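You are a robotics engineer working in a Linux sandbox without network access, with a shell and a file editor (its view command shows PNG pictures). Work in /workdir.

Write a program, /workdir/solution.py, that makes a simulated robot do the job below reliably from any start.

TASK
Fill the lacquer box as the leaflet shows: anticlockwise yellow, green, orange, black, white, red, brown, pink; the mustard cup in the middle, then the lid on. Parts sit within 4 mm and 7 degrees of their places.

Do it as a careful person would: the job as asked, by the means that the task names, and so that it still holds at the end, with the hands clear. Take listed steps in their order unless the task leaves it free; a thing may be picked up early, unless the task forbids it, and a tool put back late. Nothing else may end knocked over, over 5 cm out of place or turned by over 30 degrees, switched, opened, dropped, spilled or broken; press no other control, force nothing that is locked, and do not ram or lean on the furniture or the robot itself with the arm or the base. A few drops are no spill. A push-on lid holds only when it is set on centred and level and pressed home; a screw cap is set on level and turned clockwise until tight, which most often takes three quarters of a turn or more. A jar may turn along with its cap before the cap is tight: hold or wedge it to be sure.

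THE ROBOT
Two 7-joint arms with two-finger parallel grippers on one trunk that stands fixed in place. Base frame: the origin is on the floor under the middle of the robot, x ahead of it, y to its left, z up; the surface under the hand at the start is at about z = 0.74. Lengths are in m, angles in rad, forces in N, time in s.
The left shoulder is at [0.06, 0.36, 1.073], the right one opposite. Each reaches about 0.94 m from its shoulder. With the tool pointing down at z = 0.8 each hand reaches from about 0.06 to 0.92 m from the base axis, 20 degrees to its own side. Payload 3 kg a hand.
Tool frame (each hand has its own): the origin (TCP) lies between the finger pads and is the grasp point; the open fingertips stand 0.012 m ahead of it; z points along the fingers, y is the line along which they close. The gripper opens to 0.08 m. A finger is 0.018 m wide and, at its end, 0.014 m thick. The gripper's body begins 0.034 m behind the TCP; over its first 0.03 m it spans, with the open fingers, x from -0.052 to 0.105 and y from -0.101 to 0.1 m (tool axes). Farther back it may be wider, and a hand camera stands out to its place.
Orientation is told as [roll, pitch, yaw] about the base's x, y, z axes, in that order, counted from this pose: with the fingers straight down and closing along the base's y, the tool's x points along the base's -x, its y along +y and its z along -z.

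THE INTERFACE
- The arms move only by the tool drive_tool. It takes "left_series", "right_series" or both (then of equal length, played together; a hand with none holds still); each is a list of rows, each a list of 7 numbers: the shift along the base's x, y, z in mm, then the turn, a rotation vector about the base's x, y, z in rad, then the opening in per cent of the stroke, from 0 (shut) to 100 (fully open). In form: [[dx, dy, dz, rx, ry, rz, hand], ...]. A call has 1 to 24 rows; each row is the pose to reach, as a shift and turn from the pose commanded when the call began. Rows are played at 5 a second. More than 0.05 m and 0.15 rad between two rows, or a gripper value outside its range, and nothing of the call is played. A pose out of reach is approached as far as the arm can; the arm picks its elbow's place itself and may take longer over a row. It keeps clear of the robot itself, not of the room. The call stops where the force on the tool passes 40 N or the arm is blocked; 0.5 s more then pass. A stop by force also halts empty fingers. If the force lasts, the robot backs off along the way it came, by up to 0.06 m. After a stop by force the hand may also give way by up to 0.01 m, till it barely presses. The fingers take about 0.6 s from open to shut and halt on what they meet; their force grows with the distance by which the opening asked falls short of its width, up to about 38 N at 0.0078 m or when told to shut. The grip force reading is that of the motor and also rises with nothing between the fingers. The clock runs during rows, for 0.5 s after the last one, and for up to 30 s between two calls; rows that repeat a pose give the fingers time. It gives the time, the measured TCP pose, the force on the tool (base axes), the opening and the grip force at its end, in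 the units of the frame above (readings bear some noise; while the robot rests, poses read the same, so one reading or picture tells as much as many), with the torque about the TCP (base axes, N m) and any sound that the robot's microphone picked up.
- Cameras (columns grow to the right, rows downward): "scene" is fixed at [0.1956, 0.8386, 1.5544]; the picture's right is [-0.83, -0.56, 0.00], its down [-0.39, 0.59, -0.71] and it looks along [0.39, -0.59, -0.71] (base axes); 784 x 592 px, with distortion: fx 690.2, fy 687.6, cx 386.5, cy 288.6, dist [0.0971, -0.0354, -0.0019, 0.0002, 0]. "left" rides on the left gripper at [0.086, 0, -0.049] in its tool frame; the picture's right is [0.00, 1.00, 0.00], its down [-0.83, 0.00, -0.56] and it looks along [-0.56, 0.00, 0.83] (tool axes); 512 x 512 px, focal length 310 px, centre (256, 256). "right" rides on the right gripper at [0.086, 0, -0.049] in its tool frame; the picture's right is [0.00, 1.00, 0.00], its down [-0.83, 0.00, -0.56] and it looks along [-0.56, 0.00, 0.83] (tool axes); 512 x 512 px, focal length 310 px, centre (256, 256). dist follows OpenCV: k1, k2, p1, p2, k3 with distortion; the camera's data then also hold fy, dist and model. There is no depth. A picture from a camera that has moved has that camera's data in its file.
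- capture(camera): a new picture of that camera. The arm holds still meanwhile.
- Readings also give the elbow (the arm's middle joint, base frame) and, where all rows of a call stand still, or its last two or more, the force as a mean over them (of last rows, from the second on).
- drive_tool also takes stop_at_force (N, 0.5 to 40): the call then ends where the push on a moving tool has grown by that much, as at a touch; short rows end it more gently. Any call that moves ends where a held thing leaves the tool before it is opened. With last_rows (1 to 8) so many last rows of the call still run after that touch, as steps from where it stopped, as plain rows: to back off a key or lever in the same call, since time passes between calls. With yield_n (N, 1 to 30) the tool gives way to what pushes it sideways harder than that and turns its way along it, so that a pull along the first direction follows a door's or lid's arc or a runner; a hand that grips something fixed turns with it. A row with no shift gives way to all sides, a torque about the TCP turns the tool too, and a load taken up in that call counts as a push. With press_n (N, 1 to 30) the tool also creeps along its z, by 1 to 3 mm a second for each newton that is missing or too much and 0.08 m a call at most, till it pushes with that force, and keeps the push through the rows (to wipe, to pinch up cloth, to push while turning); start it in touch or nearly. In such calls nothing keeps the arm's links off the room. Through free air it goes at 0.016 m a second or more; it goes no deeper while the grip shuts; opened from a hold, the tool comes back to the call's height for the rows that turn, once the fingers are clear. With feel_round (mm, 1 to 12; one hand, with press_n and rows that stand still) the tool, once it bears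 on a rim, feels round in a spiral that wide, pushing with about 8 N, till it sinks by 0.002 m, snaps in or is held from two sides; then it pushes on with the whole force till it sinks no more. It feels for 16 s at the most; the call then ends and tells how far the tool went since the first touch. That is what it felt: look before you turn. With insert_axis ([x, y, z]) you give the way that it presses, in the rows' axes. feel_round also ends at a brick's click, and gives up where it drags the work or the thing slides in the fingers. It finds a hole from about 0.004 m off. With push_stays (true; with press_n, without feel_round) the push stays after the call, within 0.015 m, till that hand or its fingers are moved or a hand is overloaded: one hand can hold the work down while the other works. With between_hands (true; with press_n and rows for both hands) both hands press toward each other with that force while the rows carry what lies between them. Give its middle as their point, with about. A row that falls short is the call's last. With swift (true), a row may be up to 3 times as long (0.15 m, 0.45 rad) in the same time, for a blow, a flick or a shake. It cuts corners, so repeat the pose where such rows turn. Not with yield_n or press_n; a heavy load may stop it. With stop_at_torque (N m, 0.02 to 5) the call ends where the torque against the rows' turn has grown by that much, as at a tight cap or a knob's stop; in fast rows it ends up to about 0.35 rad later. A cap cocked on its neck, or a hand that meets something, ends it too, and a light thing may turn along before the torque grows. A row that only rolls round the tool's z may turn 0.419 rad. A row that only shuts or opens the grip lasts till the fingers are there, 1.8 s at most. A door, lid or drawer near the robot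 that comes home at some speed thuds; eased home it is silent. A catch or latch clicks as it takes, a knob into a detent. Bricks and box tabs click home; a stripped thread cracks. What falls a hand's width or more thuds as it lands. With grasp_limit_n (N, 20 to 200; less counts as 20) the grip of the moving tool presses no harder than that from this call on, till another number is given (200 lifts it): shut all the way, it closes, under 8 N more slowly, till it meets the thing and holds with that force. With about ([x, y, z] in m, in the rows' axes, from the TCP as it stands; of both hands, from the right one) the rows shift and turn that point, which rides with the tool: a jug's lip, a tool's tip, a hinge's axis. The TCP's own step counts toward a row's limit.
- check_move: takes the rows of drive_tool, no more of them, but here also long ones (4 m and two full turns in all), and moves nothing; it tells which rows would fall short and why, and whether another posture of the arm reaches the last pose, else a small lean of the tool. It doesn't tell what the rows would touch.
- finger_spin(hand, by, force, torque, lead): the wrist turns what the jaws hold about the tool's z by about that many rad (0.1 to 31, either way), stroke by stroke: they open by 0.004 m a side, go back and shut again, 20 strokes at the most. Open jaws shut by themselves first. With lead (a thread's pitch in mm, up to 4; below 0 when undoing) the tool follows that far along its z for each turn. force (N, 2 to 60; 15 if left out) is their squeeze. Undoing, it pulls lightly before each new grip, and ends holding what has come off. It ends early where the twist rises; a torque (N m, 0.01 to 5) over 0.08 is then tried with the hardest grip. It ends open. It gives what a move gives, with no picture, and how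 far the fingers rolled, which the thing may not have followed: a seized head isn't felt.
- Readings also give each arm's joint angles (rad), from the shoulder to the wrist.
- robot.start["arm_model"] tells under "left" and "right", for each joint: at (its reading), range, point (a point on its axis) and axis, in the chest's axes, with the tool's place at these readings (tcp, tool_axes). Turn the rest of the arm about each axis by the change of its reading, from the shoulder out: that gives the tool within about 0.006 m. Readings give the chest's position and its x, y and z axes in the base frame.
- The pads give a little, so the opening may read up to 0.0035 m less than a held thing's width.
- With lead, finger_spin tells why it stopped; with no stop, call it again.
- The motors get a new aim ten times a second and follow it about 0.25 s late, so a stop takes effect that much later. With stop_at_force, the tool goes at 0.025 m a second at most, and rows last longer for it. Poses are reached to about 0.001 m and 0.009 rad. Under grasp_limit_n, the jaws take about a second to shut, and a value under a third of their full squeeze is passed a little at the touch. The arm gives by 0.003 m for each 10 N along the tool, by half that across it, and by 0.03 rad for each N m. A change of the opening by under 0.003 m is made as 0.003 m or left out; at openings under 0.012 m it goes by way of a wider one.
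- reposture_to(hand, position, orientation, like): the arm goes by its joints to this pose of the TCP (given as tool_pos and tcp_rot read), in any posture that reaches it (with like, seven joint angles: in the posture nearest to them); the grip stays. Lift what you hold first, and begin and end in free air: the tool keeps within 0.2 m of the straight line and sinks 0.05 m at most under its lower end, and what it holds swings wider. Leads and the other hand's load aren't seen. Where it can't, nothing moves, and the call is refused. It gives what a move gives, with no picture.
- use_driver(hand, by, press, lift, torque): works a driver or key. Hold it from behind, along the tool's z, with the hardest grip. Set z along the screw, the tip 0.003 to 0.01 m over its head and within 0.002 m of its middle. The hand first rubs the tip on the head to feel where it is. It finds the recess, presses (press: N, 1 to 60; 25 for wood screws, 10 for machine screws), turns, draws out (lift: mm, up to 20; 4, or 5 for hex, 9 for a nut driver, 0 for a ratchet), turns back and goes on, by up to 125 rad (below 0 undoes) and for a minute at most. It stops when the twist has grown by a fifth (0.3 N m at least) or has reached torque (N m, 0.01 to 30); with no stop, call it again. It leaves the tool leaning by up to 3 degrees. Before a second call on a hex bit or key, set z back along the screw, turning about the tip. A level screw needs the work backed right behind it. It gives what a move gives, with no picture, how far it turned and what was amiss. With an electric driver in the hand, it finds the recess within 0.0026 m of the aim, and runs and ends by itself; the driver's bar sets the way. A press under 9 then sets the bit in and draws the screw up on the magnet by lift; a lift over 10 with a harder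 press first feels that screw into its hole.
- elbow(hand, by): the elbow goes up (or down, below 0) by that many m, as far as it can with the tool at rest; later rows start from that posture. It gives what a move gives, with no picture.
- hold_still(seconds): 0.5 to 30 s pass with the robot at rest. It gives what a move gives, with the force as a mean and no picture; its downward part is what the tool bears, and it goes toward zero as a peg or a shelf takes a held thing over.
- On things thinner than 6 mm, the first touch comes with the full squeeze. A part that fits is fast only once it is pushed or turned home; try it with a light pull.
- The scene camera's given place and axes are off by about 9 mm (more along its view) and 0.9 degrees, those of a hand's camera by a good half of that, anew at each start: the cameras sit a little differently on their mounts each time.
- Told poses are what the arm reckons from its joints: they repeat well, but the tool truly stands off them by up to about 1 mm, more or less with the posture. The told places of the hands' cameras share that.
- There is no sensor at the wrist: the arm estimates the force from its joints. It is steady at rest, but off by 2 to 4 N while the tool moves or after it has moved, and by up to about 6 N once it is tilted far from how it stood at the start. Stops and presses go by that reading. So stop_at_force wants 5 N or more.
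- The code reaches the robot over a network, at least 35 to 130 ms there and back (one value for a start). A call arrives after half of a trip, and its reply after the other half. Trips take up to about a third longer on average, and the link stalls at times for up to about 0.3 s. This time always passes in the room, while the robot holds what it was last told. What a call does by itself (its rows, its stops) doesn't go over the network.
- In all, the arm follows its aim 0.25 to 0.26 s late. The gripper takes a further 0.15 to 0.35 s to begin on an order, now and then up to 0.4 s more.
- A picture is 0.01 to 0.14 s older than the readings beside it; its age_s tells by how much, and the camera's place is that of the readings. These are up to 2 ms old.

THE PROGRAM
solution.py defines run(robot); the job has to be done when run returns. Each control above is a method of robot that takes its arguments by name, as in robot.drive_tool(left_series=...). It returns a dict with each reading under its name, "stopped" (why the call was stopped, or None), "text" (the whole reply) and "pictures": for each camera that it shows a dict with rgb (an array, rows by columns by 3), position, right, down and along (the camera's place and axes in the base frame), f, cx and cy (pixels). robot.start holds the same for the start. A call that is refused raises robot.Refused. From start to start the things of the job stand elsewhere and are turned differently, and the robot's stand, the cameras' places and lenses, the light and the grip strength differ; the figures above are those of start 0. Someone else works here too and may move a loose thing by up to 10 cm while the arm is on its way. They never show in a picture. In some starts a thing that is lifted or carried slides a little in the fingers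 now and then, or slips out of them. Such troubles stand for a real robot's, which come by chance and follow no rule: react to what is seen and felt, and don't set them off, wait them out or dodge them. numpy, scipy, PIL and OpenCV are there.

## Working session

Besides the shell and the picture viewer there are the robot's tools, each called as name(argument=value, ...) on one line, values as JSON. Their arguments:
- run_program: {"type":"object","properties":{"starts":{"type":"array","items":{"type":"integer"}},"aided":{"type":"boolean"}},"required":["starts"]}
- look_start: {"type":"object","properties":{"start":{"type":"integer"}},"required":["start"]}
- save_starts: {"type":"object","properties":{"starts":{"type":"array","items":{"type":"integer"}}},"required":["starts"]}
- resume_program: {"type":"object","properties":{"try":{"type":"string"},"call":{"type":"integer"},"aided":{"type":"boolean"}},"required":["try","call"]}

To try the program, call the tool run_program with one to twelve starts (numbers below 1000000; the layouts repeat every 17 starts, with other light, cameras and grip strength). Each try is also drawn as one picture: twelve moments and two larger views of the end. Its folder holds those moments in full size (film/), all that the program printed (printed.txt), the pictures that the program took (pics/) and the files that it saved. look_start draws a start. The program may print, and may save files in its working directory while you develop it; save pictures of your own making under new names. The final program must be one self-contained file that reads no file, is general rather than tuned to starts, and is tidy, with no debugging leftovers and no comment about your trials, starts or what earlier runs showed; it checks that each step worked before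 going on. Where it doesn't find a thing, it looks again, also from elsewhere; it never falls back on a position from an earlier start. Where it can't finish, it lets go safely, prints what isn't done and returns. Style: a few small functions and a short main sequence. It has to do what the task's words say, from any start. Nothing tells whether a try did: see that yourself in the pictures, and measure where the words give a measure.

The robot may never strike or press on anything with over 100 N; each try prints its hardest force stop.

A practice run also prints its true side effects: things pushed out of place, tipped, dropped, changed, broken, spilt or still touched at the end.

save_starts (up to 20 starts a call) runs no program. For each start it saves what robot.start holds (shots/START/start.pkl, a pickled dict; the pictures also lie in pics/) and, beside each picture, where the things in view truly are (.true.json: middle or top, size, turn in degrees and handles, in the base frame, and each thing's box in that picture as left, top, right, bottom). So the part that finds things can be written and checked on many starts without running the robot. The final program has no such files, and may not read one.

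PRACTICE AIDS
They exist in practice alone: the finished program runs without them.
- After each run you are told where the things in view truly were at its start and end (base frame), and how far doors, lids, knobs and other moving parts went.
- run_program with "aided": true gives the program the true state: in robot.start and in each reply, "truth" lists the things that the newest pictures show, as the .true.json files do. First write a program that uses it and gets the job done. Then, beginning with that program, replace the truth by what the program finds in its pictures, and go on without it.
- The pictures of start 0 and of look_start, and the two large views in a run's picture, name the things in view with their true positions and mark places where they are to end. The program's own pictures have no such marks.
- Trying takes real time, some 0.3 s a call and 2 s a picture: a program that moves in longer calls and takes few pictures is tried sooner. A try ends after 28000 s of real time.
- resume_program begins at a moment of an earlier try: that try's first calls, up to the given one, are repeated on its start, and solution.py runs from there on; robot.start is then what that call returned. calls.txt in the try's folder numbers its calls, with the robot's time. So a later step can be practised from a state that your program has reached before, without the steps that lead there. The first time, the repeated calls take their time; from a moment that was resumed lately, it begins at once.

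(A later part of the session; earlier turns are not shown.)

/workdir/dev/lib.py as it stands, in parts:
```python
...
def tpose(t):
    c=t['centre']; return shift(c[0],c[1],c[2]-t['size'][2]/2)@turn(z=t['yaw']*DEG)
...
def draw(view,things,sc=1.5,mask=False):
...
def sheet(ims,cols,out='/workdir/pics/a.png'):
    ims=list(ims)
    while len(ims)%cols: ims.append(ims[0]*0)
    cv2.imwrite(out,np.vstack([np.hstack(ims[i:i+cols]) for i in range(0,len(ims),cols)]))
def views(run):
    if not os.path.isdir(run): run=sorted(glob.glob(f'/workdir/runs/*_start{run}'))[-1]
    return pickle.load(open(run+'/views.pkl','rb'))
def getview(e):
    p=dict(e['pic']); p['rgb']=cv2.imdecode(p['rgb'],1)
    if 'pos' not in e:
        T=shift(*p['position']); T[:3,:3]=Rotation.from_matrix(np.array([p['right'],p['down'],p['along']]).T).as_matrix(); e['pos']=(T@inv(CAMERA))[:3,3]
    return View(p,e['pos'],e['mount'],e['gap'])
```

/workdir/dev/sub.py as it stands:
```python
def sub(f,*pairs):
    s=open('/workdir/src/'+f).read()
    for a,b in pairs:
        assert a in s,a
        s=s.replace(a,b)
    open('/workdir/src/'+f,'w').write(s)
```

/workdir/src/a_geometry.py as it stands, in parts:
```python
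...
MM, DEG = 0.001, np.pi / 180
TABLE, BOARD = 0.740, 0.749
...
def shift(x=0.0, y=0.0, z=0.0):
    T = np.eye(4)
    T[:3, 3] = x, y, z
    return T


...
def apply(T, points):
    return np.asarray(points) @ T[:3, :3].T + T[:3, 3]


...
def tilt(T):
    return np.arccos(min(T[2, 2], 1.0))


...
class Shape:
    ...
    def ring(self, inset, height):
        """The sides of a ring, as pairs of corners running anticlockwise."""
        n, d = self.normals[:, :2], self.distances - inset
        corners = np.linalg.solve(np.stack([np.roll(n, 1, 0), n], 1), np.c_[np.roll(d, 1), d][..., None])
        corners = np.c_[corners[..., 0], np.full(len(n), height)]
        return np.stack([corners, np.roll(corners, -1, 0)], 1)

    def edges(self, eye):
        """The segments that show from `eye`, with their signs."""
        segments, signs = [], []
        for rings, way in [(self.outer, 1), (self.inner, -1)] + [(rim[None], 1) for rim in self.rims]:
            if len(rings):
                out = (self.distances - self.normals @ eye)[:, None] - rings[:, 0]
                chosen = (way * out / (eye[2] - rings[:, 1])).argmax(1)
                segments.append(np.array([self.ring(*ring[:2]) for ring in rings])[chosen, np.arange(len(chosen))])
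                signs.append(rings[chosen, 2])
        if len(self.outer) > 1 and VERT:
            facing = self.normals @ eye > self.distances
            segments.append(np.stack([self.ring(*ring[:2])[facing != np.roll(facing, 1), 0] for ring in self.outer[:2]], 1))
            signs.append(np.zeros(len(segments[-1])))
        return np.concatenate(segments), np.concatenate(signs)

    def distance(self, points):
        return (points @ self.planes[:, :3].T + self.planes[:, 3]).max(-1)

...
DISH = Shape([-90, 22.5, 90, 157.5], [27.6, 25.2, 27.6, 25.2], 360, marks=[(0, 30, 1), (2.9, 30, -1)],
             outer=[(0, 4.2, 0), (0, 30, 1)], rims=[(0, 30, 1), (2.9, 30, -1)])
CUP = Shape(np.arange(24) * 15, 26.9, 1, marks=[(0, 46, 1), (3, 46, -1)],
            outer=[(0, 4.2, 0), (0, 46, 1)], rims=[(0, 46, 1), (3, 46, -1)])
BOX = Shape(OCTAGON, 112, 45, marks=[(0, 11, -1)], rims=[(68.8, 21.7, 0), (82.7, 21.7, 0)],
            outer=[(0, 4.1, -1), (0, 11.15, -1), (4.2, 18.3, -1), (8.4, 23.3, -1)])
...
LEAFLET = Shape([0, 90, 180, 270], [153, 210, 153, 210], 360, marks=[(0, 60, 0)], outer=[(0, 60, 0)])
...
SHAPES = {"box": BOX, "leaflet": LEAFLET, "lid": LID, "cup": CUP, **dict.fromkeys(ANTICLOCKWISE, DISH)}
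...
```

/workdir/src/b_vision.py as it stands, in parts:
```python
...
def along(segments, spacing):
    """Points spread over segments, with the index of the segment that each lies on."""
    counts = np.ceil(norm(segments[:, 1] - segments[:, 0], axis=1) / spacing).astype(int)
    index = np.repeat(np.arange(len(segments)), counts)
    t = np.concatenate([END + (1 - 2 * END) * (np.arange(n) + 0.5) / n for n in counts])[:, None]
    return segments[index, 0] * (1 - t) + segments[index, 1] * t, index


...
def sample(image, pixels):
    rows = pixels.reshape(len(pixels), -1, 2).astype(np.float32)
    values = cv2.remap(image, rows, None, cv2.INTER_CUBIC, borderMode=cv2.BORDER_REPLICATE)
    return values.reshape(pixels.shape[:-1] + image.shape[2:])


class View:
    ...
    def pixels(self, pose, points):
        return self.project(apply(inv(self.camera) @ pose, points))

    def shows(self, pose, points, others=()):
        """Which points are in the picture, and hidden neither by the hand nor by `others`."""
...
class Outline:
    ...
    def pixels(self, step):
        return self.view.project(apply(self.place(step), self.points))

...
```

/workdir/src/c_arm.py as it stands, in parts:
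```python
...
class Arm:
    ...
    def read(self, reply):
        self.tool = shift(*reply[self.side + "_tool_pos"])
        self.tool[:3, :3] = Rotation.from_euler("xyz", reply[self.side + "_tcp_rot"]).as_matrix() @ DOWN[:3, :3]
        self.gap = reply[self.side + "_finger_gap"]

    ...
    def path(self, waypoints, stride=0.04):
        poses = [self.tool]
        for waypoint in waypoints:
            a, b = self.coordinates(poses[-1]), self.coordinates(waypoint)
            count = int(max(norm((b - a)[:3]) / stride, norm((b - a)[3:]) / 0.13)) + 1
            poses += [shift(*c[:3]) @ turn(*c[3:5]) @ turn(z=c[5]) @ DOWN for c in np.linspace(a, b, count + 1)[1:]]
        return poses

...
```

View /workdir/pics/a.png

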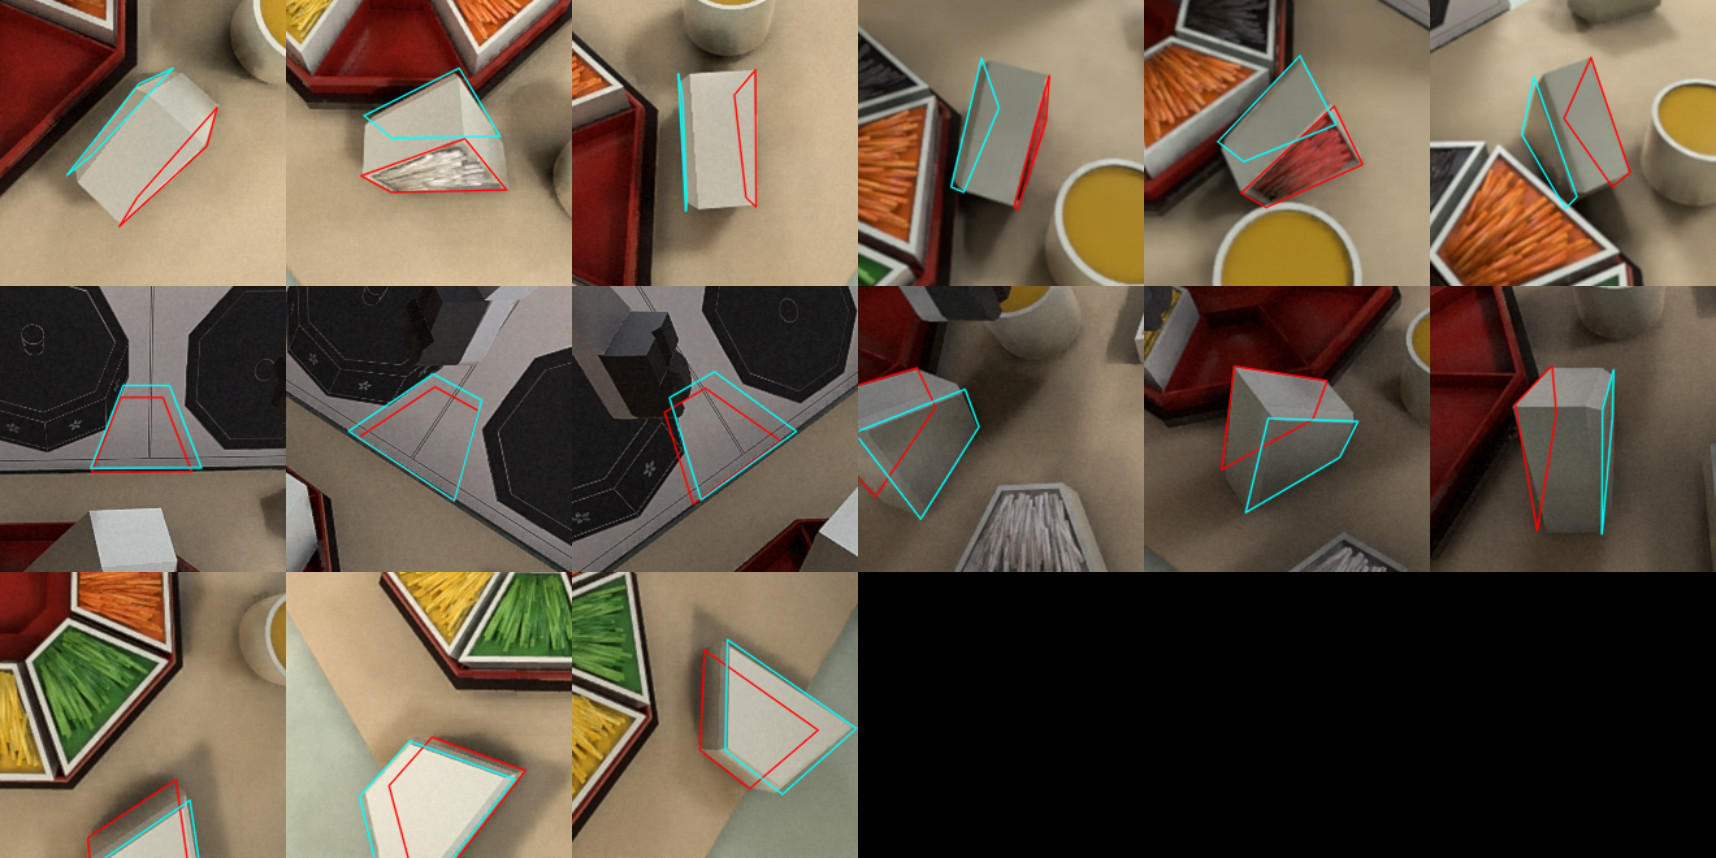

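```bash
cd /workdir && cat > dev/t10.py <<'EOF'
exec(open('dev/lib.py').read())
for d in sorted(glob.glob('runs/00[78]_*')+glob.glob('runs/010_*')):
    Vs=views(d)
    for side in 'left','right':
        R=[];B=[];Tb=[]
        for e in [e for e in Vs[4:40] if e['side']==side][:10]:
            v=getview(e)
            for n,t in e['truth'].items():
                if SHAPES[n] is DISH and not t.get('tilt'):
                    P=tpose(t); p=along(DISH.ring(1.4*MM,.03),3*MM)[0]; p=p[v.shows(P,p)]
                    if len(p)>20: R.append(np.median(sample(v.image,v.pixels(P,p)),0))
            if 'box' in e['truth']:
                P=shift(*e['truth']['box']['centre'][:2],BOARD)
                for L,x in (B,-.145),(Tb,-.22):
                    p=np.array([(x,y,0) for y in np.arange(-.15,.15,.01)]); p=p[v.shows(P,p)]
                    if len(p)>10: L.append(np.median(sample(v.image,v.pixels(P,p)),0))
        def ch(L):
            if not L: return '-'
            L=np.log(np.array(L)+.02); return f"{np.median(L[:,0]-L[:,2]):6.3f} {np.median(L[:,1]-(L[:,0]+L[:,2])/2):6.3f} v{np.exp(np.median(L)):.2f}"
        print(d[5:],side,'rim',ch(R),'| board',ch(B),'| table',ch(Tb))
EOF
python3 dev/t10.py; sed -n '184,237p' runs/010_start12/log.txt | cut -c1-170 | grep -v "refresh.*True" | head -50
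```

```text
007_start0 left rim  0.043  0.018 v0.93 | board  0.196  0.031 v0.80 | table  0.066  0.048 v0.81
007_start0 right rim  0.051  0.015 v0.89 | board - | table -
007_start2 left rim  0.047 -0.001 v0.86 | board  0.198  0.007 v0.81 | table  0.056  0.028 v0.81
007_start2 right rim  0.063 -0.001 v0.90 | board  0.166  0.010 v0.81 | table  0.071  0.026 v0.91
007_start4 left rim  0.026  0.009 v0.99 | board  0.171  0.021 v0.85 | table  0.028  0.039 v0.90
007_start4 right rim  0.026  0.012 v0.89 | board  0.156  0.023 v0.76 | table  0.019  0.043 v0.78
007_start8 left rim  0.035  0.017 v0.80 | board  0.198  0.035 v0.69 | table  0.054  0.061 v0.69
007_start8 right rim  0.102  0.013 v0.76 | board  0.256  0.027 v0.73 | table  0.107  0.043 v0.76
008_start1 left rim  0.017  0.012 v0.84 | board  0.190  0.023 v0.80 | table  0.036  0.038 v0.74
008_start1 right rim  0.056  0.020 v0.81 | board  0.136  0.036 v0.81 | table  0.049  0.050 v0.90
008_start10 left rim  0.070 -0.000 v0.81 | board  0.239  0.009 v0.78 | table  0.173  0.033 v0.53
008_start10 right rim  0.024  0.003 v0.84 | board  0.201  0.016 v0.77 | table  0.042  0.034 v0.77
008_start11 left rim  0.019  0.014 v0.90 | board  0.171  0.026 v0.79 | table  0.025  0.045 v0.79
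008_start11 right rim  0.049  0.012 v0.76 | board - | table -
008_start13 left rim  0.044  0.015 v0.72 | board  0.160  0.014 v0.77 | table  0.010  0.030 v0.77
008_start13 right rim  0.014  0.004 v0.86 | board  0.165  0.011 v0.66 | table  0.010  0.029 v0.74
008_start3 left rim  0.048  0.014 v0.82 | board  0.201  0.024 v0.80 | table  0.053  0.043 v0.76
008_start3 right rim  0.052  0.015 v0.89 | board  0.218  0.032 v0.76 | table  0.086  0.050 v0.76
008_start5 left rim  0.047  0.016 v0.79 | board  0.264  0.031 v0.69 | table  0.077  0.042 v0.75
008_start5 right rim  0.061  0.023 v0.75 | board  0.195  0.030 v0.73 | table  0.046  0.048 v0.71
008_start6 left rim  0.036  0.011 v0.94 | board  0.179  0.021 v0.86 | table  0.038  0.040 v0.89
008_start6 right rim  0.071  0.014 v0.89 | board  0.205  0.023 v0.82 | table  0.086  0.042 v0.80
008_start9 left rim  0.009  0.007 v0.67 | board  0.148  0.018 v0.72 | table -0.003  0.037 v0.66
008_start9 right rim -0.005  0.008 v0.84 | board  0.145  0.024 v0.71 | table -0.007  0.039 v0.76
010_start12 left rim  0.057  0.010 v0.94 | board  0.213  0.021 v0.80 | table  0.063  0.037 v0.81
010_start12 right rim  0.021  0.014 v0.93 | board  0.163  0.026 v0.83 | table  0.017  0.043 v0.83
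010_start13 left rim  0.025  0.003 v0.87 | board  0.161  0.015 v0.78 | table  0.010  0.028 v0.77
010_start13 right rim  0.017  0.004 v0.87 | board  0.170  0.016 v0.62 | table  0.009  0.028 v0.75
010_start14 left rim -0.016  0.008 v0.90 | board  0.143  0.020 v0.75 | table -0.014  0.043 v0.64
010_start14 right rim  0.002  0.004 v0.90 | board  0.155  0.016 v0.76 | table  0.005  0.032 v0.77
010_start7 left rim  0.017  0.006 v0.80 | board  0.161  0.023 v0.75 | table  0.119  0.059 v0.69
010_start7 right rim  0.030  0.013 v0.94 | board  0.180  0.023 v0.81 | table  0.042  0.041 v0.80
[218 419s]   hover z 78
[218 419s] DROP black ([0.692, 0.133, 0.804], -38.0, 0) from box [-14. -92.]
[219 419s] EVENT v78 not held black gap 0.0 q0.34 s0.11 v0.75
[219 419s]   v78 held black q0.34 s0.11 v0.75 gap 0.0 change (1.0,4.2,1.3 y-1.6 t3.8) at (675.5,153.2,828.1 y-51.2 t38.5) err(-13.8,11.3,35.9 y-13.2 t0)
[219 419s] EVENT deliver black
[222 423s]   v79 refresh black False q0.65 s0.36 v0.08 (682.1,140.8,758.9 y-37.7 t0.0) err(-9.9,7.8,-30.1 y0.3 t0) MISSING
[222 423s] END black seated False (-75.5,45.5,67.7 y-93.4 t41.5)
[225 432s]  v80 discover 0 left: ['black']
[227 436s]  v81 discover 0 left: ['black']
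[227 436s]  v81 discover 0.02 left: ['black']
[229 443s]  v82 discover 0 left: ['black']
[229 443s]  v82 discover 0.035 left: ['black']
[231 449s]  v83 discover 0 left: ['black']
[233 454s]  v84 discover 0 left: ['black']
[236 462s]  v85 discover 0 left: ['black']
[238 466s]  v86 discover 0 left: ['black']
[240 470s]  v87 discover 0 left: ['black']
[242 474s]  v88 discover 0 left: ['black']
[244 478s]  v89 discover 0 left: ['black']
[246 481s]  v90 discover 0 left: ['black']
[249 487s]  v91 discover 0 left: ['black']
[251 491s]  v92 discover 0 left: ['black']
[253 496s]  v93 discover 0 left: ['black']
[255 500s]  v94 discover 0 left: ['black']
[257 505s]  v95 discover 0 left: ['black']
[259 509s]  v96 discover 0 left: ['black']
[262 518s]  v97 discover 0 left: ['black']
[264 523s]  v98 discover 0 left: ['black']
[266 527s]  v99 discover 0 left: ['black']
[268 531s]  v100 discover 0 left: ['black']
[270 536s]  v101 discover 0 left: ['black']
[272 540s]  v102 discover 0 left: ['black']
[275 546s]  v103 discover 0 left: ['black']
[277 551s]  v104 discover 0 left: ['black']
[279 555s]  v105 discover 0 left: ['black']
[281 559s]  v106 discover 0 left: ['black']
[283 566s]  v107 discover 0 left: ['black']
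[283 566s]  v107 discover 0.02 left: ['black']
[285 572s]  v108 discover 0 left: ['black']
[285 572s]  v108 discover 0.02 left: ['black']
[288 584s]  v109 discover 0 left: ['black']
[288 584s]  v109 discover 0.02 left: ['black']
[290 590s]  v110 discover 0 left: ['black']
[290 590s]  v110 discover 0.02 left: ['black']
[292 596s]  v111 discover 0 left: ['black']
[292 596s]  v111 discover 0.02 left: []
[292 596s]       found black (692.0,132.7,789.1 y-38.2 t0.2) err(-0.1,-0.2,0.1 y-0.2 t0)
[292 596s] PLAN black left cost 0.0 grip (0.0,0.0,30.0 y0.0 t0.0) open 0.072 spot False
[300 614s]   v114 held black q0.95 s0.80 v0.70 gap 0.0547 change (0.4,0.0,0.0 y0.1 t0.0) at (691.4,132.9,789.5 y-38.7 t0.0) err(0.4,-0.1,0.5 y-0.7 t0)
[301 617s]   hover z 52
```

```bash
cd /workdir && cat > dev/fall.py <<'EOF'
def evidence(view, others):
    """Maps of a view: an edge in each of eight directions, plain white, food; and what no known thing covers."""
    image = cv2.GaussianBlur(view.image, (0, 0), SG)
    gx, gy = (cv2.Sobel(image, -1, *axis, scale=1 / 8) for axis in ((1, 0), (0, 1)))
    u, v = np.meshgrid(*[np.arange(-6, 7)] * 2)
    edges = []
    for angle in np.arange(8) * np.pi / 8:
        c, s = float(np.cos(angle)), float(np.sin(angle))
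        line = np.exp(-((u * c + v * s) / LL) ** 2 - (v * c - u * s) ** 2)
        edges.append(norm(cv2.filter2D(gy * c - gx * s, -1, line / line.sum()), axis=-1))
    edges = (edges / (cv2.dilate(np.max(edges, 0), np.ones((5, 5))) + NF * np.median(edges) + N0)) ** 2
    free, rims = view.free.copy(), [np.ones((1, 3))]
    for shape, pose in others:
        if shape is not BOX:
            corners = np.r_[shape.ring(-MM, 0)[:, 0], shape.ring(-MM, shape.height)[:, 0]]
            cv2.fillConvexPoly(free, cv2.convexHull(view.pixels(pose, corners).clip(-2000, 2000).astype(np.int32)), 0)
        if shape in (DISH, CUP):
            rim = along(shape.ring(1.4 * MM, shape.height), 3 * MM)[0]
            rims.append(sample(view.image, view.pixels(pose, rim))[view.shows(pose, rim)])
    shade = np.log((image + 0.02) / (np.median(np.concatenate(rims), 0) + 0.02))
    tint = norm(shade - shade.mean(-1, keepdims=True), axis=-1)
    rough = cv2.medianBlur(norm([gx, gy], axis=(0, 3)), 5) / (image.mean(-1) + 0.1)
    food = np.tanh((rough / RG) ** 2 + (tint / 0.3) ** 4)
    white = (1 - food) / (1 + (tint / TI) ** 2) * (shade.mean(-1) > -0.7)
    return edges.astype(np.float32), white, food, free


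def support(view, maps, shape, poses):
    """For many poses of a prism at once, how well its edges and faces agree with a view's evidence."""
    n, seen = len(shape.normals), (inv(view.camera) @ poses).astype(np.float32)
    eye = -np.einsum("nij,ni->nj", seen[:, :3, :3], seen[:, :3, 3])
    facing = (eye @ shape.planes[:, :3].T + shape.planes[:, 3]) / norm(eye, axis=1, keepdims=True)
    front = np.sign(facing)
    side, top, bottom = front[:, :n], front[:, n:n + 1], front[:, n + 1:]
    corners = np.r_[shape.ring(0, shape.height)[:, 0], shape.ring(FI * MM, FZ * MM)[:, 0]]
    rays = (view.lens.astype(np.float32) @ seen[:, :3]).reshape(-1, 4) @ np.c_[corners, np.ones(2 * n)].T.astype(np.float32)
    rays = rays.reshape(len(poses), 3, -1)
    z = (rays[:, 0] + 1j * rays[:, 1]) / np.maximum(rays[:, 2], np.float32(MM))
    upper, lower = z[:, :n], z[:, n:]
    start, run = np.c_[upper, lower, upper], np.c_[np.roll(upper, -1, 1) - upper, np.roll(lower, -1, 1) - lower, lower - upper]

    def look_up(layer, z):
        return maps[layer, z.imag.clip(0, 511).astype(int), z.real.clip(0, 511).astype(int)]

    direction = (np.angle(run) * (8 / np.pi) + 16.5).astype(int) % 8
    both = np.c_[side + top, side + bottom, side + np.roll(side, 1, 1)]
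    weight = np.where(both == 0, 1, (both > 0) * np.repeat([1, IW, IW * (shape is DISH)], n)) * np.abs(run) ** LP
    spots = (0.2, 0.5, 0.8) if shape is DISH else (0.5,)
    edges = sum(look_up(direction, start + t * run + (0.5 + 0.5j)) for t in spots) / len(spots)
    middles = (upper + lower) / 2
    inside = [0.5 * (ring + ring.mean(1, keepdims=True)) for ring in (upper, lower)]
    whites = np.c_[look_up(8, (middles + np.roll(middles, -1, 1)) / 2), look_up(8, inside[1]).mean(1)]
    areas = np.maximum(np.delete(facing, n, 1), 0) * np.r_[[4 / n] * n, 2]
    foods = [look_up(9, points).mean(1) for points in inside]
    return ((edges * weight).sum(1) / weight.sum(1) + WW * (whites * areas).sum(1) / (areas.sum(1) + 0.3)
            + FW * (foods[0] * facing[:, n].clip(0, 0.4) - foods[1] * facing[:, n + 1].clip(0, 0.4)))


def find_fallen(views, shape, spot, others, seed=0, ban=None):
    random = np.random.default_rng(seed)
    count = COUNT * 4 // len(shape.normals)
    resting = np.array([Rotation.align_vectors([[0, 0, -1]], [down])[0].as_rotvec() for down in shape.planes[:, :3]])
    turns = Rotation.from_rotvec(np.outer(random.uniform(0, 2 * np.pi, count), [0, 0, 1])) * Rotation.from_rotvec(resting[random.integers(len(resting), size=count)])
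    places = np.r_[spot, BOARD + 0.033] + random.uniform(-1, 1, (count, 3)) * [SPAN, SPAN, 0.027]
    found = [evidence(view, others) for view in views]
    for radius, count, scatter in FR:
        score = 0
        poses = np.tile(np.eye(4), (len(places), 1, 1))
        poses[:, :3, :3], poses[:, :3, 3] = turns.as_matrix(), places
        poses = poses @ shift(z=-shape.height / 2)
        for view, (edges, white, food, free) in zip(views, found):
            maps = [cv2.GaussianBlur(cv2.dilate(edge, np.ones((2 * radius + 1,) * 2)), (0, 0), radius / 2 + 0.5) for edge in edges]
            maps = np.array([np.where(free, m - BGW * cv2.blur(m, (41, 41)), NEU) for m in maps] + [np.where(free, white, 0.2), np.where(free, 2 * food - 1, 0)], np.float32)
            score = score + np.concatenate([support(view, maps, shape, part) for part in np.array_split(poses, len(poses) // 4000 + 1)])
        room = np.min([places[:, 2] - TABLE - 0.01] + [other.distance(apply(inv(pose), places)) for other, pose in others], 0)
        score = score / len(views) - (room < 0)
        if ban is not None: score -= norm(places-ban,axis=1)<0.04
        if not count:
            return poses[score.argmax()], score.max()
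        best = np.resize(np.argsort(-score)[:count // KP], count)
        noise = random.normal(size=(count, 6)) * scatter * (np.arange(count) >= count // KP)[:, None]
        places, turns = places[best] + noise[:, :3] * MM, Rotation.from_rotvec(noise[:, 3:] * 0.033) * turns[best]

SG=1.0;LL=5;NF=2;N0=0.002;RG=0.03;FW=0.3;COUNT=200000;SPAN=0.15;BGW=0.7;NEU=0.1;KP=20;TI=0.05;WW=0.3;IW=0.4;LP=0.5;FI=1.5;FZ=2
FR=[(6,40000,5),(5,20000,4),(4,10000,3),(3,10000,2),(2,6000,1.5),(1,4000,1),(1,2000,.5),(1,1000,.3),(1,0,0)]
EOF
cat > dev/t9.py <<'EOF'
exec(open('dev/lib.py').read()); exec(open('dev/fall.py').read())
exec(sys.argv[1] if len(sys.argv)>1 else '')
cases=[('runs/010_start7','white',slice(-4,-1)),('runs/010_start12','red',slice(-4,-1)),('runs/010_start14','white',slice(-4,-1)),('runs/010_start13','orange',slice(-4,-1)),('runs/008_start1','black',slice(53,56)),('runs/010_start12','black',slice(80,83))]
ims=[]
for d,name,sl in cases:
    Vs=views(d); E=Vs[sl]; vs=[getview(e) for e in E]
    T={}
    for e in Vs[:sl.stop]: T.update(e['truth'])
    others=[(SHAPES[n],tpose(t)) for n,t in T.items() if n not in (name,'leaflet')]+[(LEAFLET,max([f for e in Vs for f in e['fits'] if f[0]=='leaflet'],key=lambda f:f[4][1])[4][0])]
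    t=T[name]; out=d[5:]
    for seed in range(3):
        t0=time.time(); P_,sc=find_fallen(vs,SHAPES[name],np.array(t['centre'][:2])+[.05,.05],others,seed,np.array(t['centre']) if seed==2 else None)
        if seed<2: P=P_
        out+=f" | {sc:.2f} e{norm(apply(P_,[0,0,.015])-t['centre'])*1e3:.1f} t{tilt(P_)/DEG-t.get('tilt',0):.0f} {P_[:2,2].round(1)}"
    print(out,round(time.time()-t0,1))
    for v in vs:
        im=draw(v,[],1); 
        c=np.r_[DISH.ring(0,.03),DISH.ring(0,0)]; q=511-v.pixels(P,c)
        for k,(a,b) in enumerate(q): cv2.line(im,tuple((a*16).astype(int).tolist()),tuple((b*16).astype(int).tolist()),(0,0,255) if k<4 else (255,255,0),1,cv2.LINE_AA,4)
        m=np.clip(q.mean((0,1)).astype(int),110,402); ims.append(cv2.resize(im[m[1]-110:m[1]+110,m[0]-110:m[0]+110],None,fx=1.3,fy=1.3))
sheet(ims,6)
EOF
export OMP_NUM_THREADS=1; (python3 dev/t9.py > /tmp/o1 &  python3 dev/t9.py 'NF=1;N0=0.001' > /tmp/o2; wait); cat /tmp/o1 /tmp/o2
```

```text
010_start7 | 0.61 e2.9 t1 [-0.7 -0.7] | 0.60 e2.9 t-1 [-0.7 -0.7] | 0.43 e108.0 t79 [-0.2 -0.1] 4.9
010_start12 | 0.61 e2.2 t1 [-0.2 -1. ] | 0.61 e1.8 t2 [-0.3 -1. ] | 0.42 e153.2 t31 [0.7 0.5] 5.0
010_start14 | 0.61 e2.6 t2 [1.  0.2] | 0.61 e3.2 t1 [1.  0.2] | 0.38 e90.4 t-54 [-0.3 -0.3] 5.2
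010_start13 | 0.64 e1.7 t1 [0.3 0.9] | 0.64 e1.9 t2 [0.3 0.9] | 0.40 e68.8 t-53 [-0.6 -0.1] 4.6
008_start1 | 0.56 e1.9 t-3 [0. 0.] | 0.56 e1.1 t-7 [-0.1 -0.1] | 0.46 e205.2 t-165 [-0.2  0.1] 5.0
010_start12 | 0.44 e80.0 t14 [-0.2 -0. ] | 0.44 e78.7 t15 [-0.2 -0.1] | 0.43 e78.3 t14 [-0.2 -0.1] 5.1
010_start7 | 0.63 e2.7 t1 [-0.7 -0.7] | 0.63 e3.3 t-1 [-0.7 -0.7] | 0.46 e115.7 t71 [-0.3  0.1] 5.2
010_start12 | 0.65 e2.2 t2 [-0.3 -1. ] | 0.65 e1.3 t2 [-0.3 -1. ] | 0.44 e174.9 t14 [ 0.3 -0.9] 4.8
010_start14 | 0.63 e3.6 t2 [1.  0.2] | 0.63 e2.7 t1 [1.  0.2] | 0.42 e88.3 t-51 [-0.5 -0.1] 5.2
010_start13 | 0.68 e2.0 t3 [0.3 0.9] | 0.67 e2.1 t3 [0.4 0.9] | 0.41 e48.8 t-82 [ 0.  -0.1] 5.0
008_start1 | 0.60 e1.9 t-3 [0. 0.] | 0.59 e2.4 t-3 [0. 0.] | 0.44 e40.3 t-87 [-0.9 -0.5] 5.1
010_start12 | 0.46 e79.0 t14 [-0.2 -0.1] | 0.46 e81.2 t15 [-0.3  0. ] | 0.46 e78.7 t13 [-0.2 -0.1] 4.9
```

```bash
cd /workdir && cat > src/b_wfallen.py <<'EOF'


# ---------------------------------------------------------------- things that have fallen

class Evidence:
    """What a view shows of a dish or the cup in any attitude: edges in eight directions, plain white, and food."""

    def __init__(self, view, others):
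        self.view = view
        image = cv2.GaussianBlur(view.image, (0, 0), 1)
        gx, gy = (cv2.Sobel(image, -1, *axis, scale=1 / 8) for axis in ((1, 0), (0, 1)))
        u, v = np.meshgrid(*[np.arange(-6, 7)] * 2)
        edges = []
        for angle in np.arange(8) * np.pi / 8:
            c, s = float(np.cos(angle)), float(np.sin(angle))
            line = np.exp(-((u * c + v * s) / 5) ** 2 - (v * c - u * s) ** 2)
            edges.append(norm(cv2.filter2D(gy * c - gx * s, -1, line / line.sum()), axis=-1))
        self.edges = (edges / (cv2.dilate(np.max(edges, 0), np.ones((5, 5))) + NF * np.median(edges) + N0)) ** 2
        self.cover, rims = np.where(view.free, 0, 9).astype(np.float32), [np.ones((1, 3))]
        for shape, pose in others:
            corners = shape.corners()
            if shape is not BOX:
                hull = cv2.convexHull(view.pixels(pose, corners).clip(-2000, 2000).astype(np.int32))
                top = apply(pose, corners)[:, 2].max() + 5 * MM
                self.cover = np.maximum(self.cover, cv2.fillConvexPoly(0 * self.cover, hull, top))
            if shape in (DISH, CUP):
                rim = along(shape.ring(1.4 * MM, shape.height), 3 * MM)[0]
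                rims.append(sample(view.image, view.pixels(pose, rim))[view.shows(pose, rim)])
        self.cover = cv2.dilate(self.cover, np.ones((5, 5)))
        shade = np.log((image + 0.02) / (np.median(np.concatenate(rims), 0) + 0.02))
        tint = norm(shade - shade.mean(-1, keepdims=True), axis=-1)
        rough = cv2.medianBlur(norm([gx, gy], axis=(0, 3)), 5) / (image.mean(-1) + 0.1)
        food = np.tanh((rough / RG) ** 2 + (tint / 0.3) ** 4)
        self.faces = [(1 - food) / (1 + (tint / TI) ** 2) * (shade.mean(-1) > -0.7), 2 * food - 1]

    def scores(self, shape, poses, radius):
        """How well each pose agrees, allowing for a miss by `radius` pixels."""
        edges = [cv2.GaussianBlur(cv2.dilate(edge, np.ones((2 * radius + 1,) * 2)), (0, 0), radius / 2 + 0.5)
                 for edge in self.edges]
        maps = np.array([edge - BGW * cv2.blur(edge, (41, 41)) for edge in edges] + self.faces, np.float32)
        return np.concatenate([self.agreement(maps, shape, part) for part in np.array_split(poses, len(poses) // 2000 + 1)])

    def agreement(self, maps, shape, poses):
        n, seen = len(shape.normals), inv(self.view.camera) @ poses
        rows = np.concatenate([self.view.lens @ seen[:, :3], poses[:, 2:3]], 1).astype(np.float32).transpose(1, 0, 2)

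        def place(points):
            u, v, depth, height = rows @ np.c_[points, np.ones(len(points))].T.astype(np.float32)
            return u / np.maximum(depth, MM), v / np.maximum(depth, MM), height

        def look_up(layer, points, hidden):
            u, v, height = place(points)
            u, v = ((pixel + 0.5).clip(0, maps.shape[-1] - 1).astype(int) for pixel in (u, v))
            return np.where(height > self.cover[v, u], maps[layer, v, u], hidden)

        eye = -np.einsum("nij,ni->nj", seen[:, :3, :3], seen[:, :3, 3])
        facing = (eye @ shape.planes[:, :3].T + shape.planes[:, 3]) / norm(eye, axis=1, keepdims=True)
        side, top, bottom = np.split(np.sign(facing), [n, n + 1], 1)
        upper, lower = shape.ring(0, shape.height), shape.ring(FI * MM, FZ * MM)
        a, b = np.r_[upper, lower, np.stack([upper[:, 0], lower[:, 0]], 1)].transpose(1, 0, 2)
        du, dv, _ = np.subtract(place(b), place(a))
        direction = (np.arctan2(dv, du) * (8 / np.pi) + 16.5).astype(int) % 8
        fronts = np.c_[side + top, side + bottom, side + np.roll(side, 1, 1)]
        weights = np.where(fronts == 0, 1, (fronts > 0) * np.repeat([1, IW, IW * (shape is DISH)], n)) * np.hypot(du, dv) ** 0.5
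        edges = np.mean([look_up(direction, a + t * (b - a), NEU) for t in (0.2, 0.5, 0.8)], 0)
        inside = [ring[:, 0] * [0.5, 0.5, 1] for ring in (upper, lower)]
        whites = np.c_[look_up(8, (upper + lower).mean(1) / 2, 0.2), look_up(8, inside[1], 0.2).mean(1)]
        areas = np.maximum(np.delete(facing, n, 1), 0) * np.r_[[4 / n] * n, 2]
        foods = np.array([look_up(9, points, 0).mean(1) for points in inside]) * facing[:, n:].T.clip(0, 0.4)
        return ((edges * weights).sum(1) / weights.sum(1) + WW * (whites * areas).sum(1) / (areas.sum(1) + 0.3)
                + FW * (foods[0] - foods[1]))


def any_attitude(views, shape, spot, others):
    """The likeliest pose near a spot, lying on any face or leaning, and its score. Bred from a wide scatter."""
    random, evidence, n = np.random.default_rng(SEED), [Evidence(view, others) for view in views], len(shape.normals)
    count = COUNT * 4 // n
    resting = Rotation.concatenate([Rotation.align_vectors([[0, 0, -1]], [down])[0] for down in shape.planes[:, :3]])
    turns = (Rotation.from_rotvec(np.outer(random.uniform(0, 2 * np.pi, count), [0, 0, 1]))
             * resting[random.choice(n + 2, count, p=np.r_[[4 / n] * n, 1, 1] / 6)])
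    middles = [*spot, BOARD + 0.033] + random.uniform(-1, 1, (count, 3)) * [SPAN, SPAN, 0.027]
    for radius, count, scatter in FR:
        poses = np.tile(np.eye(4), (len(middles), 1, 1))
        poses[:, :3, :3], poses[:, :3, 3] = turns.as_matrix(), middles + turns.apply([0, 0, -shape.height / 2])
        room = np.min([middles[:, 2] - TABLE - 0.01] + [
            other.distance(apply(inv(pose), middles)) - (other is not BOX) * 0.01 for other, pose in others], 0)
        scores = np.mean([shown.scores(shape, poses, radius) for shown in evidence], 0) - (room < 0)
        if BAN is not None: scores -= norm(middles-BAN,axis=1)<0.04
        parents = np.resize(np.argsort(-scores)[:count // KP], count)
        steps = random.normal(size=(count, 6)) * scatter * (np.arange(count) >= count // KP)[:, None]
        middles, turns = middles[parents] + steps[:, :3] * MM, Rotation.from_rotvec(steps[:, 3:] / 30) * turns[parents]
    return poses[scores.argmax()], scores.max()

SEED=0;BAN=None;NF=1.5;N0=0.0015;RG=0.03;FW=0.3;COUNT=200000;SPAN=0.14;BGW=0.7;NEU=0.1;KP=20;TI=0.05;WW=0.3;IW=0.4;FI=1.5;FZ=2
FR=[(6,40000,5),(5,20000,4),(4,10000,3),(3,10000,2),(2,6000,1.5),(1,4000,1),(1,2000,.5),(1,1000,.3),(1,20,0)]
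EOF
python3 - <<'EOF'
import sys; sys.path.insert(0,'dev')
from sub import sub
sub('a_geometry.py',('''    def edges(self, eye):''','''    def corners(self):
        return np.r_[self.ring(0, 0)[:, 0], self.ring(0, self.height)[:, 0]]

    def edges(self, eye):'''))
EOF
grep -n "DROP" -A7 runs/010_start12/log.txt runs/010_start14/log.txt | grep "DROP\|discover" | cut -c1-140
cat > dev/t9.py <<'EOF'
exec(open('dev/lib.py').read())
exec(sys.argv[1] if len(sys.argv)>1 else '')
cases=[('runs/010_start7','white',slice(-4,-1)),('runs/010_start12','red',slice(-4,-1)),('runs/010_start14','white',slice(-4,-1)),('runs/010_start13','orange',slice(-4,-1)),('runs/008_start1','black',slice(53,56)),('runs/010_start12','black',slice(80,83))]
ims=[]
for d,name,sl in cases:
    Vs=views(d); E=Vs[sl]; vs=[getview(e) for e in E]
    T={}
    for e in Vs[:sl.stop]: T.update(e['truth'])
    others=[(SHAPES[n],tpose(t)) for n,t in T.items() if n not in (name,'leaflet')]+[(LEAFLET,max([f for e in Vs for f in e['fits'] if f[0]=='leaflet'],key=lambda f:f[4][1])[4][0])]
    t=T[name]; out=d[5:]
    for SEED in range(3):
        BAN=np.array(t['centre']) if SEED==2 else None
        t0=time.time(); P_,sc=any_attitude(vs,SHAPES[name],np.array(t['centre'][:2])+[.05,.05],others)
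        if SEED<2: P=P_
        out+=f" | {sc:.2f} e{norm(apply(P_,[0,0,.015])-t['centre'])*1e3:.1f} t{tilt(P_)/DEG-t.get('tilt',0):.0f} {P_[:2,2].round(1)}"
    print(out,round(time.time()-t0,1))
    for v in vs:
        im=draw(v,[],1); 
        c=np.r_[DISH.ring(0,.03),DISH.ring(0,0)]; q=511-v.pixels(P,c)
        for k,(a,b) in enumerate(q): cv2.line(im,tuple((a*16).astype(int).tolist()),tuple((b*16).astype(int).tolist()),(0,0,255) if k<4 else (255,255,0),1,cv2.LINE_AA,4)
        m=np.clip(q.mean((0,1)).astype(int),110,402); ims.append(cv2.resize(im[m[1]-110:m[1]+110,m[0]-110:m[0]+110],None,fx=1.3,fy=1.3))
sheet(ims,6)
EOF
export OMP_NUM_THREADS=1; (python3 dev/t9.py > /tmp/o1 &  python3 dev/t9.py 'FI=3;FZ=0' > /tmp/o2; wait); cat /tmp/o1 /tmp/o2
```

```text
runs/010_start12/log.txt:93:[107 214s] DROP brown ([0.501, -0.137, 0.755], 96.0, 0) from box [-204. -362.]
runs/010_start12/log.txt-99-[114 226s]  v41 discover 0 left: []
runs/010_start12/log.txt:107:[125 250s] DROP brown ([0.687, 0.251, 0.786], 171.0, 0) from box [-18.  26.]
runs/010_start12/log.txt-113-[131 257s]  v47 discover 0 left: []
runs/010_start12/log.txt:121:[141 274s] DROP brown ([0.706, 0.297, 0.774], -180.0, 0) from box [ 1. 72.]
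runs/010_start12/log.txt:154:[184 358s] DROP black ([0.804, 0.076, 0.764], 12.0, 0) from box [  98. -149.]
runs/010_start12/log.txt-160-[190 368s]  v68 discover 0 left: []
runs/010_start12/log.txt:170:[200 384s] DROP black ([0.783, 0.116, 0.775], 28.0, 33) from box [  77. -109.]
runs/010_start12/log.txt-176-[206 391s]  v74 discover 0 left: []
runs/010_start12/log.txt:185:[218 419s] DROP black ([0.692, 0.133, 0.804], -38.0, 0) from box [-14. -92.]
runs/010_start12/log.txt-191-[225 432s]  v80 discover 0 left: ['black']
runs/010_start12/log.txt-192-[227 436s]  v81 discover 0 left: ['black']
runs/010_start12/log.txt:248:[317 648s] DROP red ([0.726, 0.09, 0.774], 162.0, 90) from box [  21. -135.]
runs/010_start14/log.txt:46:[62 127s] DROP orange ([0.567, -0.096, 0.764], 0.0, 0) from box [ -88. -220.]
runs/010_start14/log.txt-52-[69 139s]  v26 discover 0 left: []
runs/010_start14/log.txt:62:[80 161s] DROP orange ([0.588, -0.06, 0.764], 1.0, 0) from box [ -67. -184.]
runs/010_start14/log.txt-68-[87 173s]  v32 discover 0 left: []
runs/010_start14/log.txt:78:[98 196s] DROP orange ([0.595, -0.048, 0.764], 1.0, 0) from box [ -60. -172.]
runs/010_start14/log.txt-84-[105 208s]  v38 discover 0 left: []
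runs/010_start14/log.txt:104:[129 252s] DROP white ([0.502, -0.047, 0.764], -151.0, 0) from box [-153. -172.]
runs/010_start14/log.txt-110-[136 263s]  v49 discover 0 left: []
runs/010_start14/log.txt:118:[147 286s] DROP white ([0.644, 0.065, 0.804], 131.0, 0) from box [-11. -60.]
runs/010_start14/log.txt:131:[161 306s] DROP white ([0.711, 0.09, 0.796], 104.0, 80) from box [ 56. -35.]
010_start7 | 0.62 e2.7 t-1 [-0.7 -0.7] | 0.62 e2.5 t0 [-0.7 -0.7] | 0.44 e107.0 t74 [-0.2 -0.2] 6.1
010_start12 | 0.63 e3.3 t4 [-0.3 -1. ] | 0.63 e3.9 t3 [-0.2 -1. ] | 0.43 e154.4 t33 [0.7 0.5] 5.7
010_start14 | 0.63 e4.1 t2 [1.  0.2] | 0.63 e3.3 t1 [1.  0.2] | 0.38 e57.3 t-32 [-0.7  0.3] 5.9
010_start13 | 0.65 e2.2 t2 [0.4 0.9] | 0.65 e2.2 t2 [0.4 0.9] | 0.40 e41.1 t-74 [0.2 0.2] 5.4
008_start1 | 0.58 e0.7 t-7 [-0.1 -0. ] | 0.59 e1.0 t-7 [-0.1 -0.1] | 0.50 e200.7 t-167 [-0.2 -0. ] 5.7
010_start12 | 0.68 e2.8 t12 [0.2 0. ] | 0.68 e3.4 t10 [0.2 0. ] | 0.46 e73.1 t4 [-0.1 -0. ] 5.8
010_start7 | 0.63 e2.1 t1 [-0.7 -0.7] | 0.64 e2.0 t0 [-0.7 -0.7] | 0.43 e108.7 t74 [-0.3  0.1] 5.7
010_start12 | 0.61 e1.6 t1 [-0.3 -1. ] | 0.61 e1.7 t2 [-0.3 -1. ] | 0.41 e161.2 t32 [0.8 0.2] 5.9
010_start14 | 0.64 e2.0 t-0 [1.  0.2] | 0.64 e2.3 t0 [1.  0.2] | 0.40 e47.2 t-38 [-0.3  0.6] 5.8
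010_start13 | 0.65 e2.1 t-0 [0.3 0.9] | 0.65 e2.0 t-0 [0.3 0.9] | 0.40 e40.4 t-71 [0.1 0.3] 5.5
008_start1 | 0.58 e3.8 t-25 [-0.3 -0.3] | 0.58 e3.8 t-24 [-0.3 -0.3] | 0.50 e200.9 t-161 [-0.3  0.1] 6.4
010_start12 | 0.68 e3.1 t11 [ 0.2 -0. ] | 0.68 e3.3 t12 [ 0.2 -0. ] | 0.47 e111.4 t32 [ 0.1 -0.5] 5.3
```

```bash
cd /workdir && python3 - <<'EOF'
import sys; sys.path.insert(0,'dev')
from sub import sub
sub('b_wfallen.py',
('''        upper, lower = shape.ring(0, shape.height), shape.ring(FI * MM, FZ * MM)
        a, b = np.r_[upper, lower, np.stack([upper[:, 0], lower[:, 0]], 1)].transpose(1, 0, 2)
''','''        upper, lower, foot = shape.ring(0, shape.height), shape.ring(0, 4.2 * MM), shape.ring(FI * MM, 0)
        a, b = np.r_[upper, lower, foot, np.stack([upper[:, 0], lower[:, 0]], 1)].transpose(1, 0, 2)
'''),
('''        fronts = np.c_[side + top, side + bottom, side + np.roll(side, 1, 1)]
        weights = np.where(fronts == 0, 1, (fronts > 0) * np.repeat([1, IW, IW * (shape is DISH)], n)) * np.hypot(du, dv) ** 0.5
''','''        bevel = np.sign(4.2 * facing[:, :n] + FI * facing[:, n + 1:])
        fronts = np.c_[side + top, side + bevel, bevel + bottom, side + np.roll(side, 1, 1)]
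        weights = np.where(fronts == 0, 1, (fronts > 0) * np.repeat([1, IW / 2, IW / 2, IW * (shape is DISH)], n)) * np.hypot(du, dv) ** 0.5
'''),('FI=1.5','FI=3'),('(1,1000,.3),(1,20,0)','(0,1000,.3),(0,20,0)'))
EOF
export OMP_NUM_THREADS=1; (python3 dev/t9.py 'FI=2' > /tmp/o1 &  python3 dev/t9.py 'FI=3' > /tmp/o2; wait); cat /tmp/o1 /tmp/o2
```

```text
010_start7 | 0.67 e0.9 t-0 [-0.7 -0.7] | 0.67 e0.8 t1 [-0.7 -0.7] | 0.43 e108.6 t68 [-0.1 -0.4] 6.4
010_start12 | 0.61 e0.6 t2 [-0.3 -1. ] | 0.61 e1.1 t1 [-0.3 -1. ] | 0.39 e172.9 t8 [ 0.1 -1. ] 5.7
010_start14 | 0.71 e1.0 t0 [1.  0.2] | 0.71 e1.1 t-0 [1.  0.2] | 0.34 e91.2 t-48 [-0.4 -0.3] 6.5
010_start13 | 0.67 e1.2 t0 [0.3 0.9] | 0.67 e1.1 t0 [0.3 0.9] | 0.37 e41.4 t-77 [ 0.2 -0. ] 5.9
008_start1 | 0.58 e2.4 t-0 [-0. -0.] | 0.58 e2.4 t-1 [0. 0.] | 0.47 e198.5 t-175 [-0.1  0. ] 6.1
010_start12 | 0.61 e2.6 t3 [0.  0.1] | 0.60 e2.2 t2 [-0.  0.] | 0.38 e74.9 t8 [-0.1 -0. ] 6.1
010_start7 | 0.65 e1.0 t-0 [-0.7 -0.7] | 0.66 e0.9 t1 [-0.7 -0.8] | 0.44 e108.8 t79 [-0.1  0.1] 6.2
010_start12 | 0.63 e0.2 t1 [-0.3 -1. ] | 0.63 e0.4 t1 [-0.3 -1. ] | 0.39 e172.5 t18 [0.8 0.5] 6.8
010_start14 | 0.70 e0.8 t0 [1.  0.2] | 0.69 e1.2 t1 [1.  0.2] | 0.37 e40.4 t13 [ 0.2 -1. ] 6.3
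010_start13 | 0.69 e1.0 t1 [0.3 0.9] | 0.70 e1.4 t0 [0.4 0.9] | 0.37 e43.3 t-76 [0.2 0.1] 6.4
008_start1 | 0.58 e1.8 t-0 [-0. -0.] | 0.58 e1.3 t-1 [-0.  0.] | 0.47 e198.5 t-173 [-0.1  0. ] 6.5
010_start12 | 0.59 e3.2 t4 [0.  0.1] | 0.60 e2.5 t3 [0.  0.1] | 0.39 e101.2 t12 [-0.1  0.2] 6.2
```

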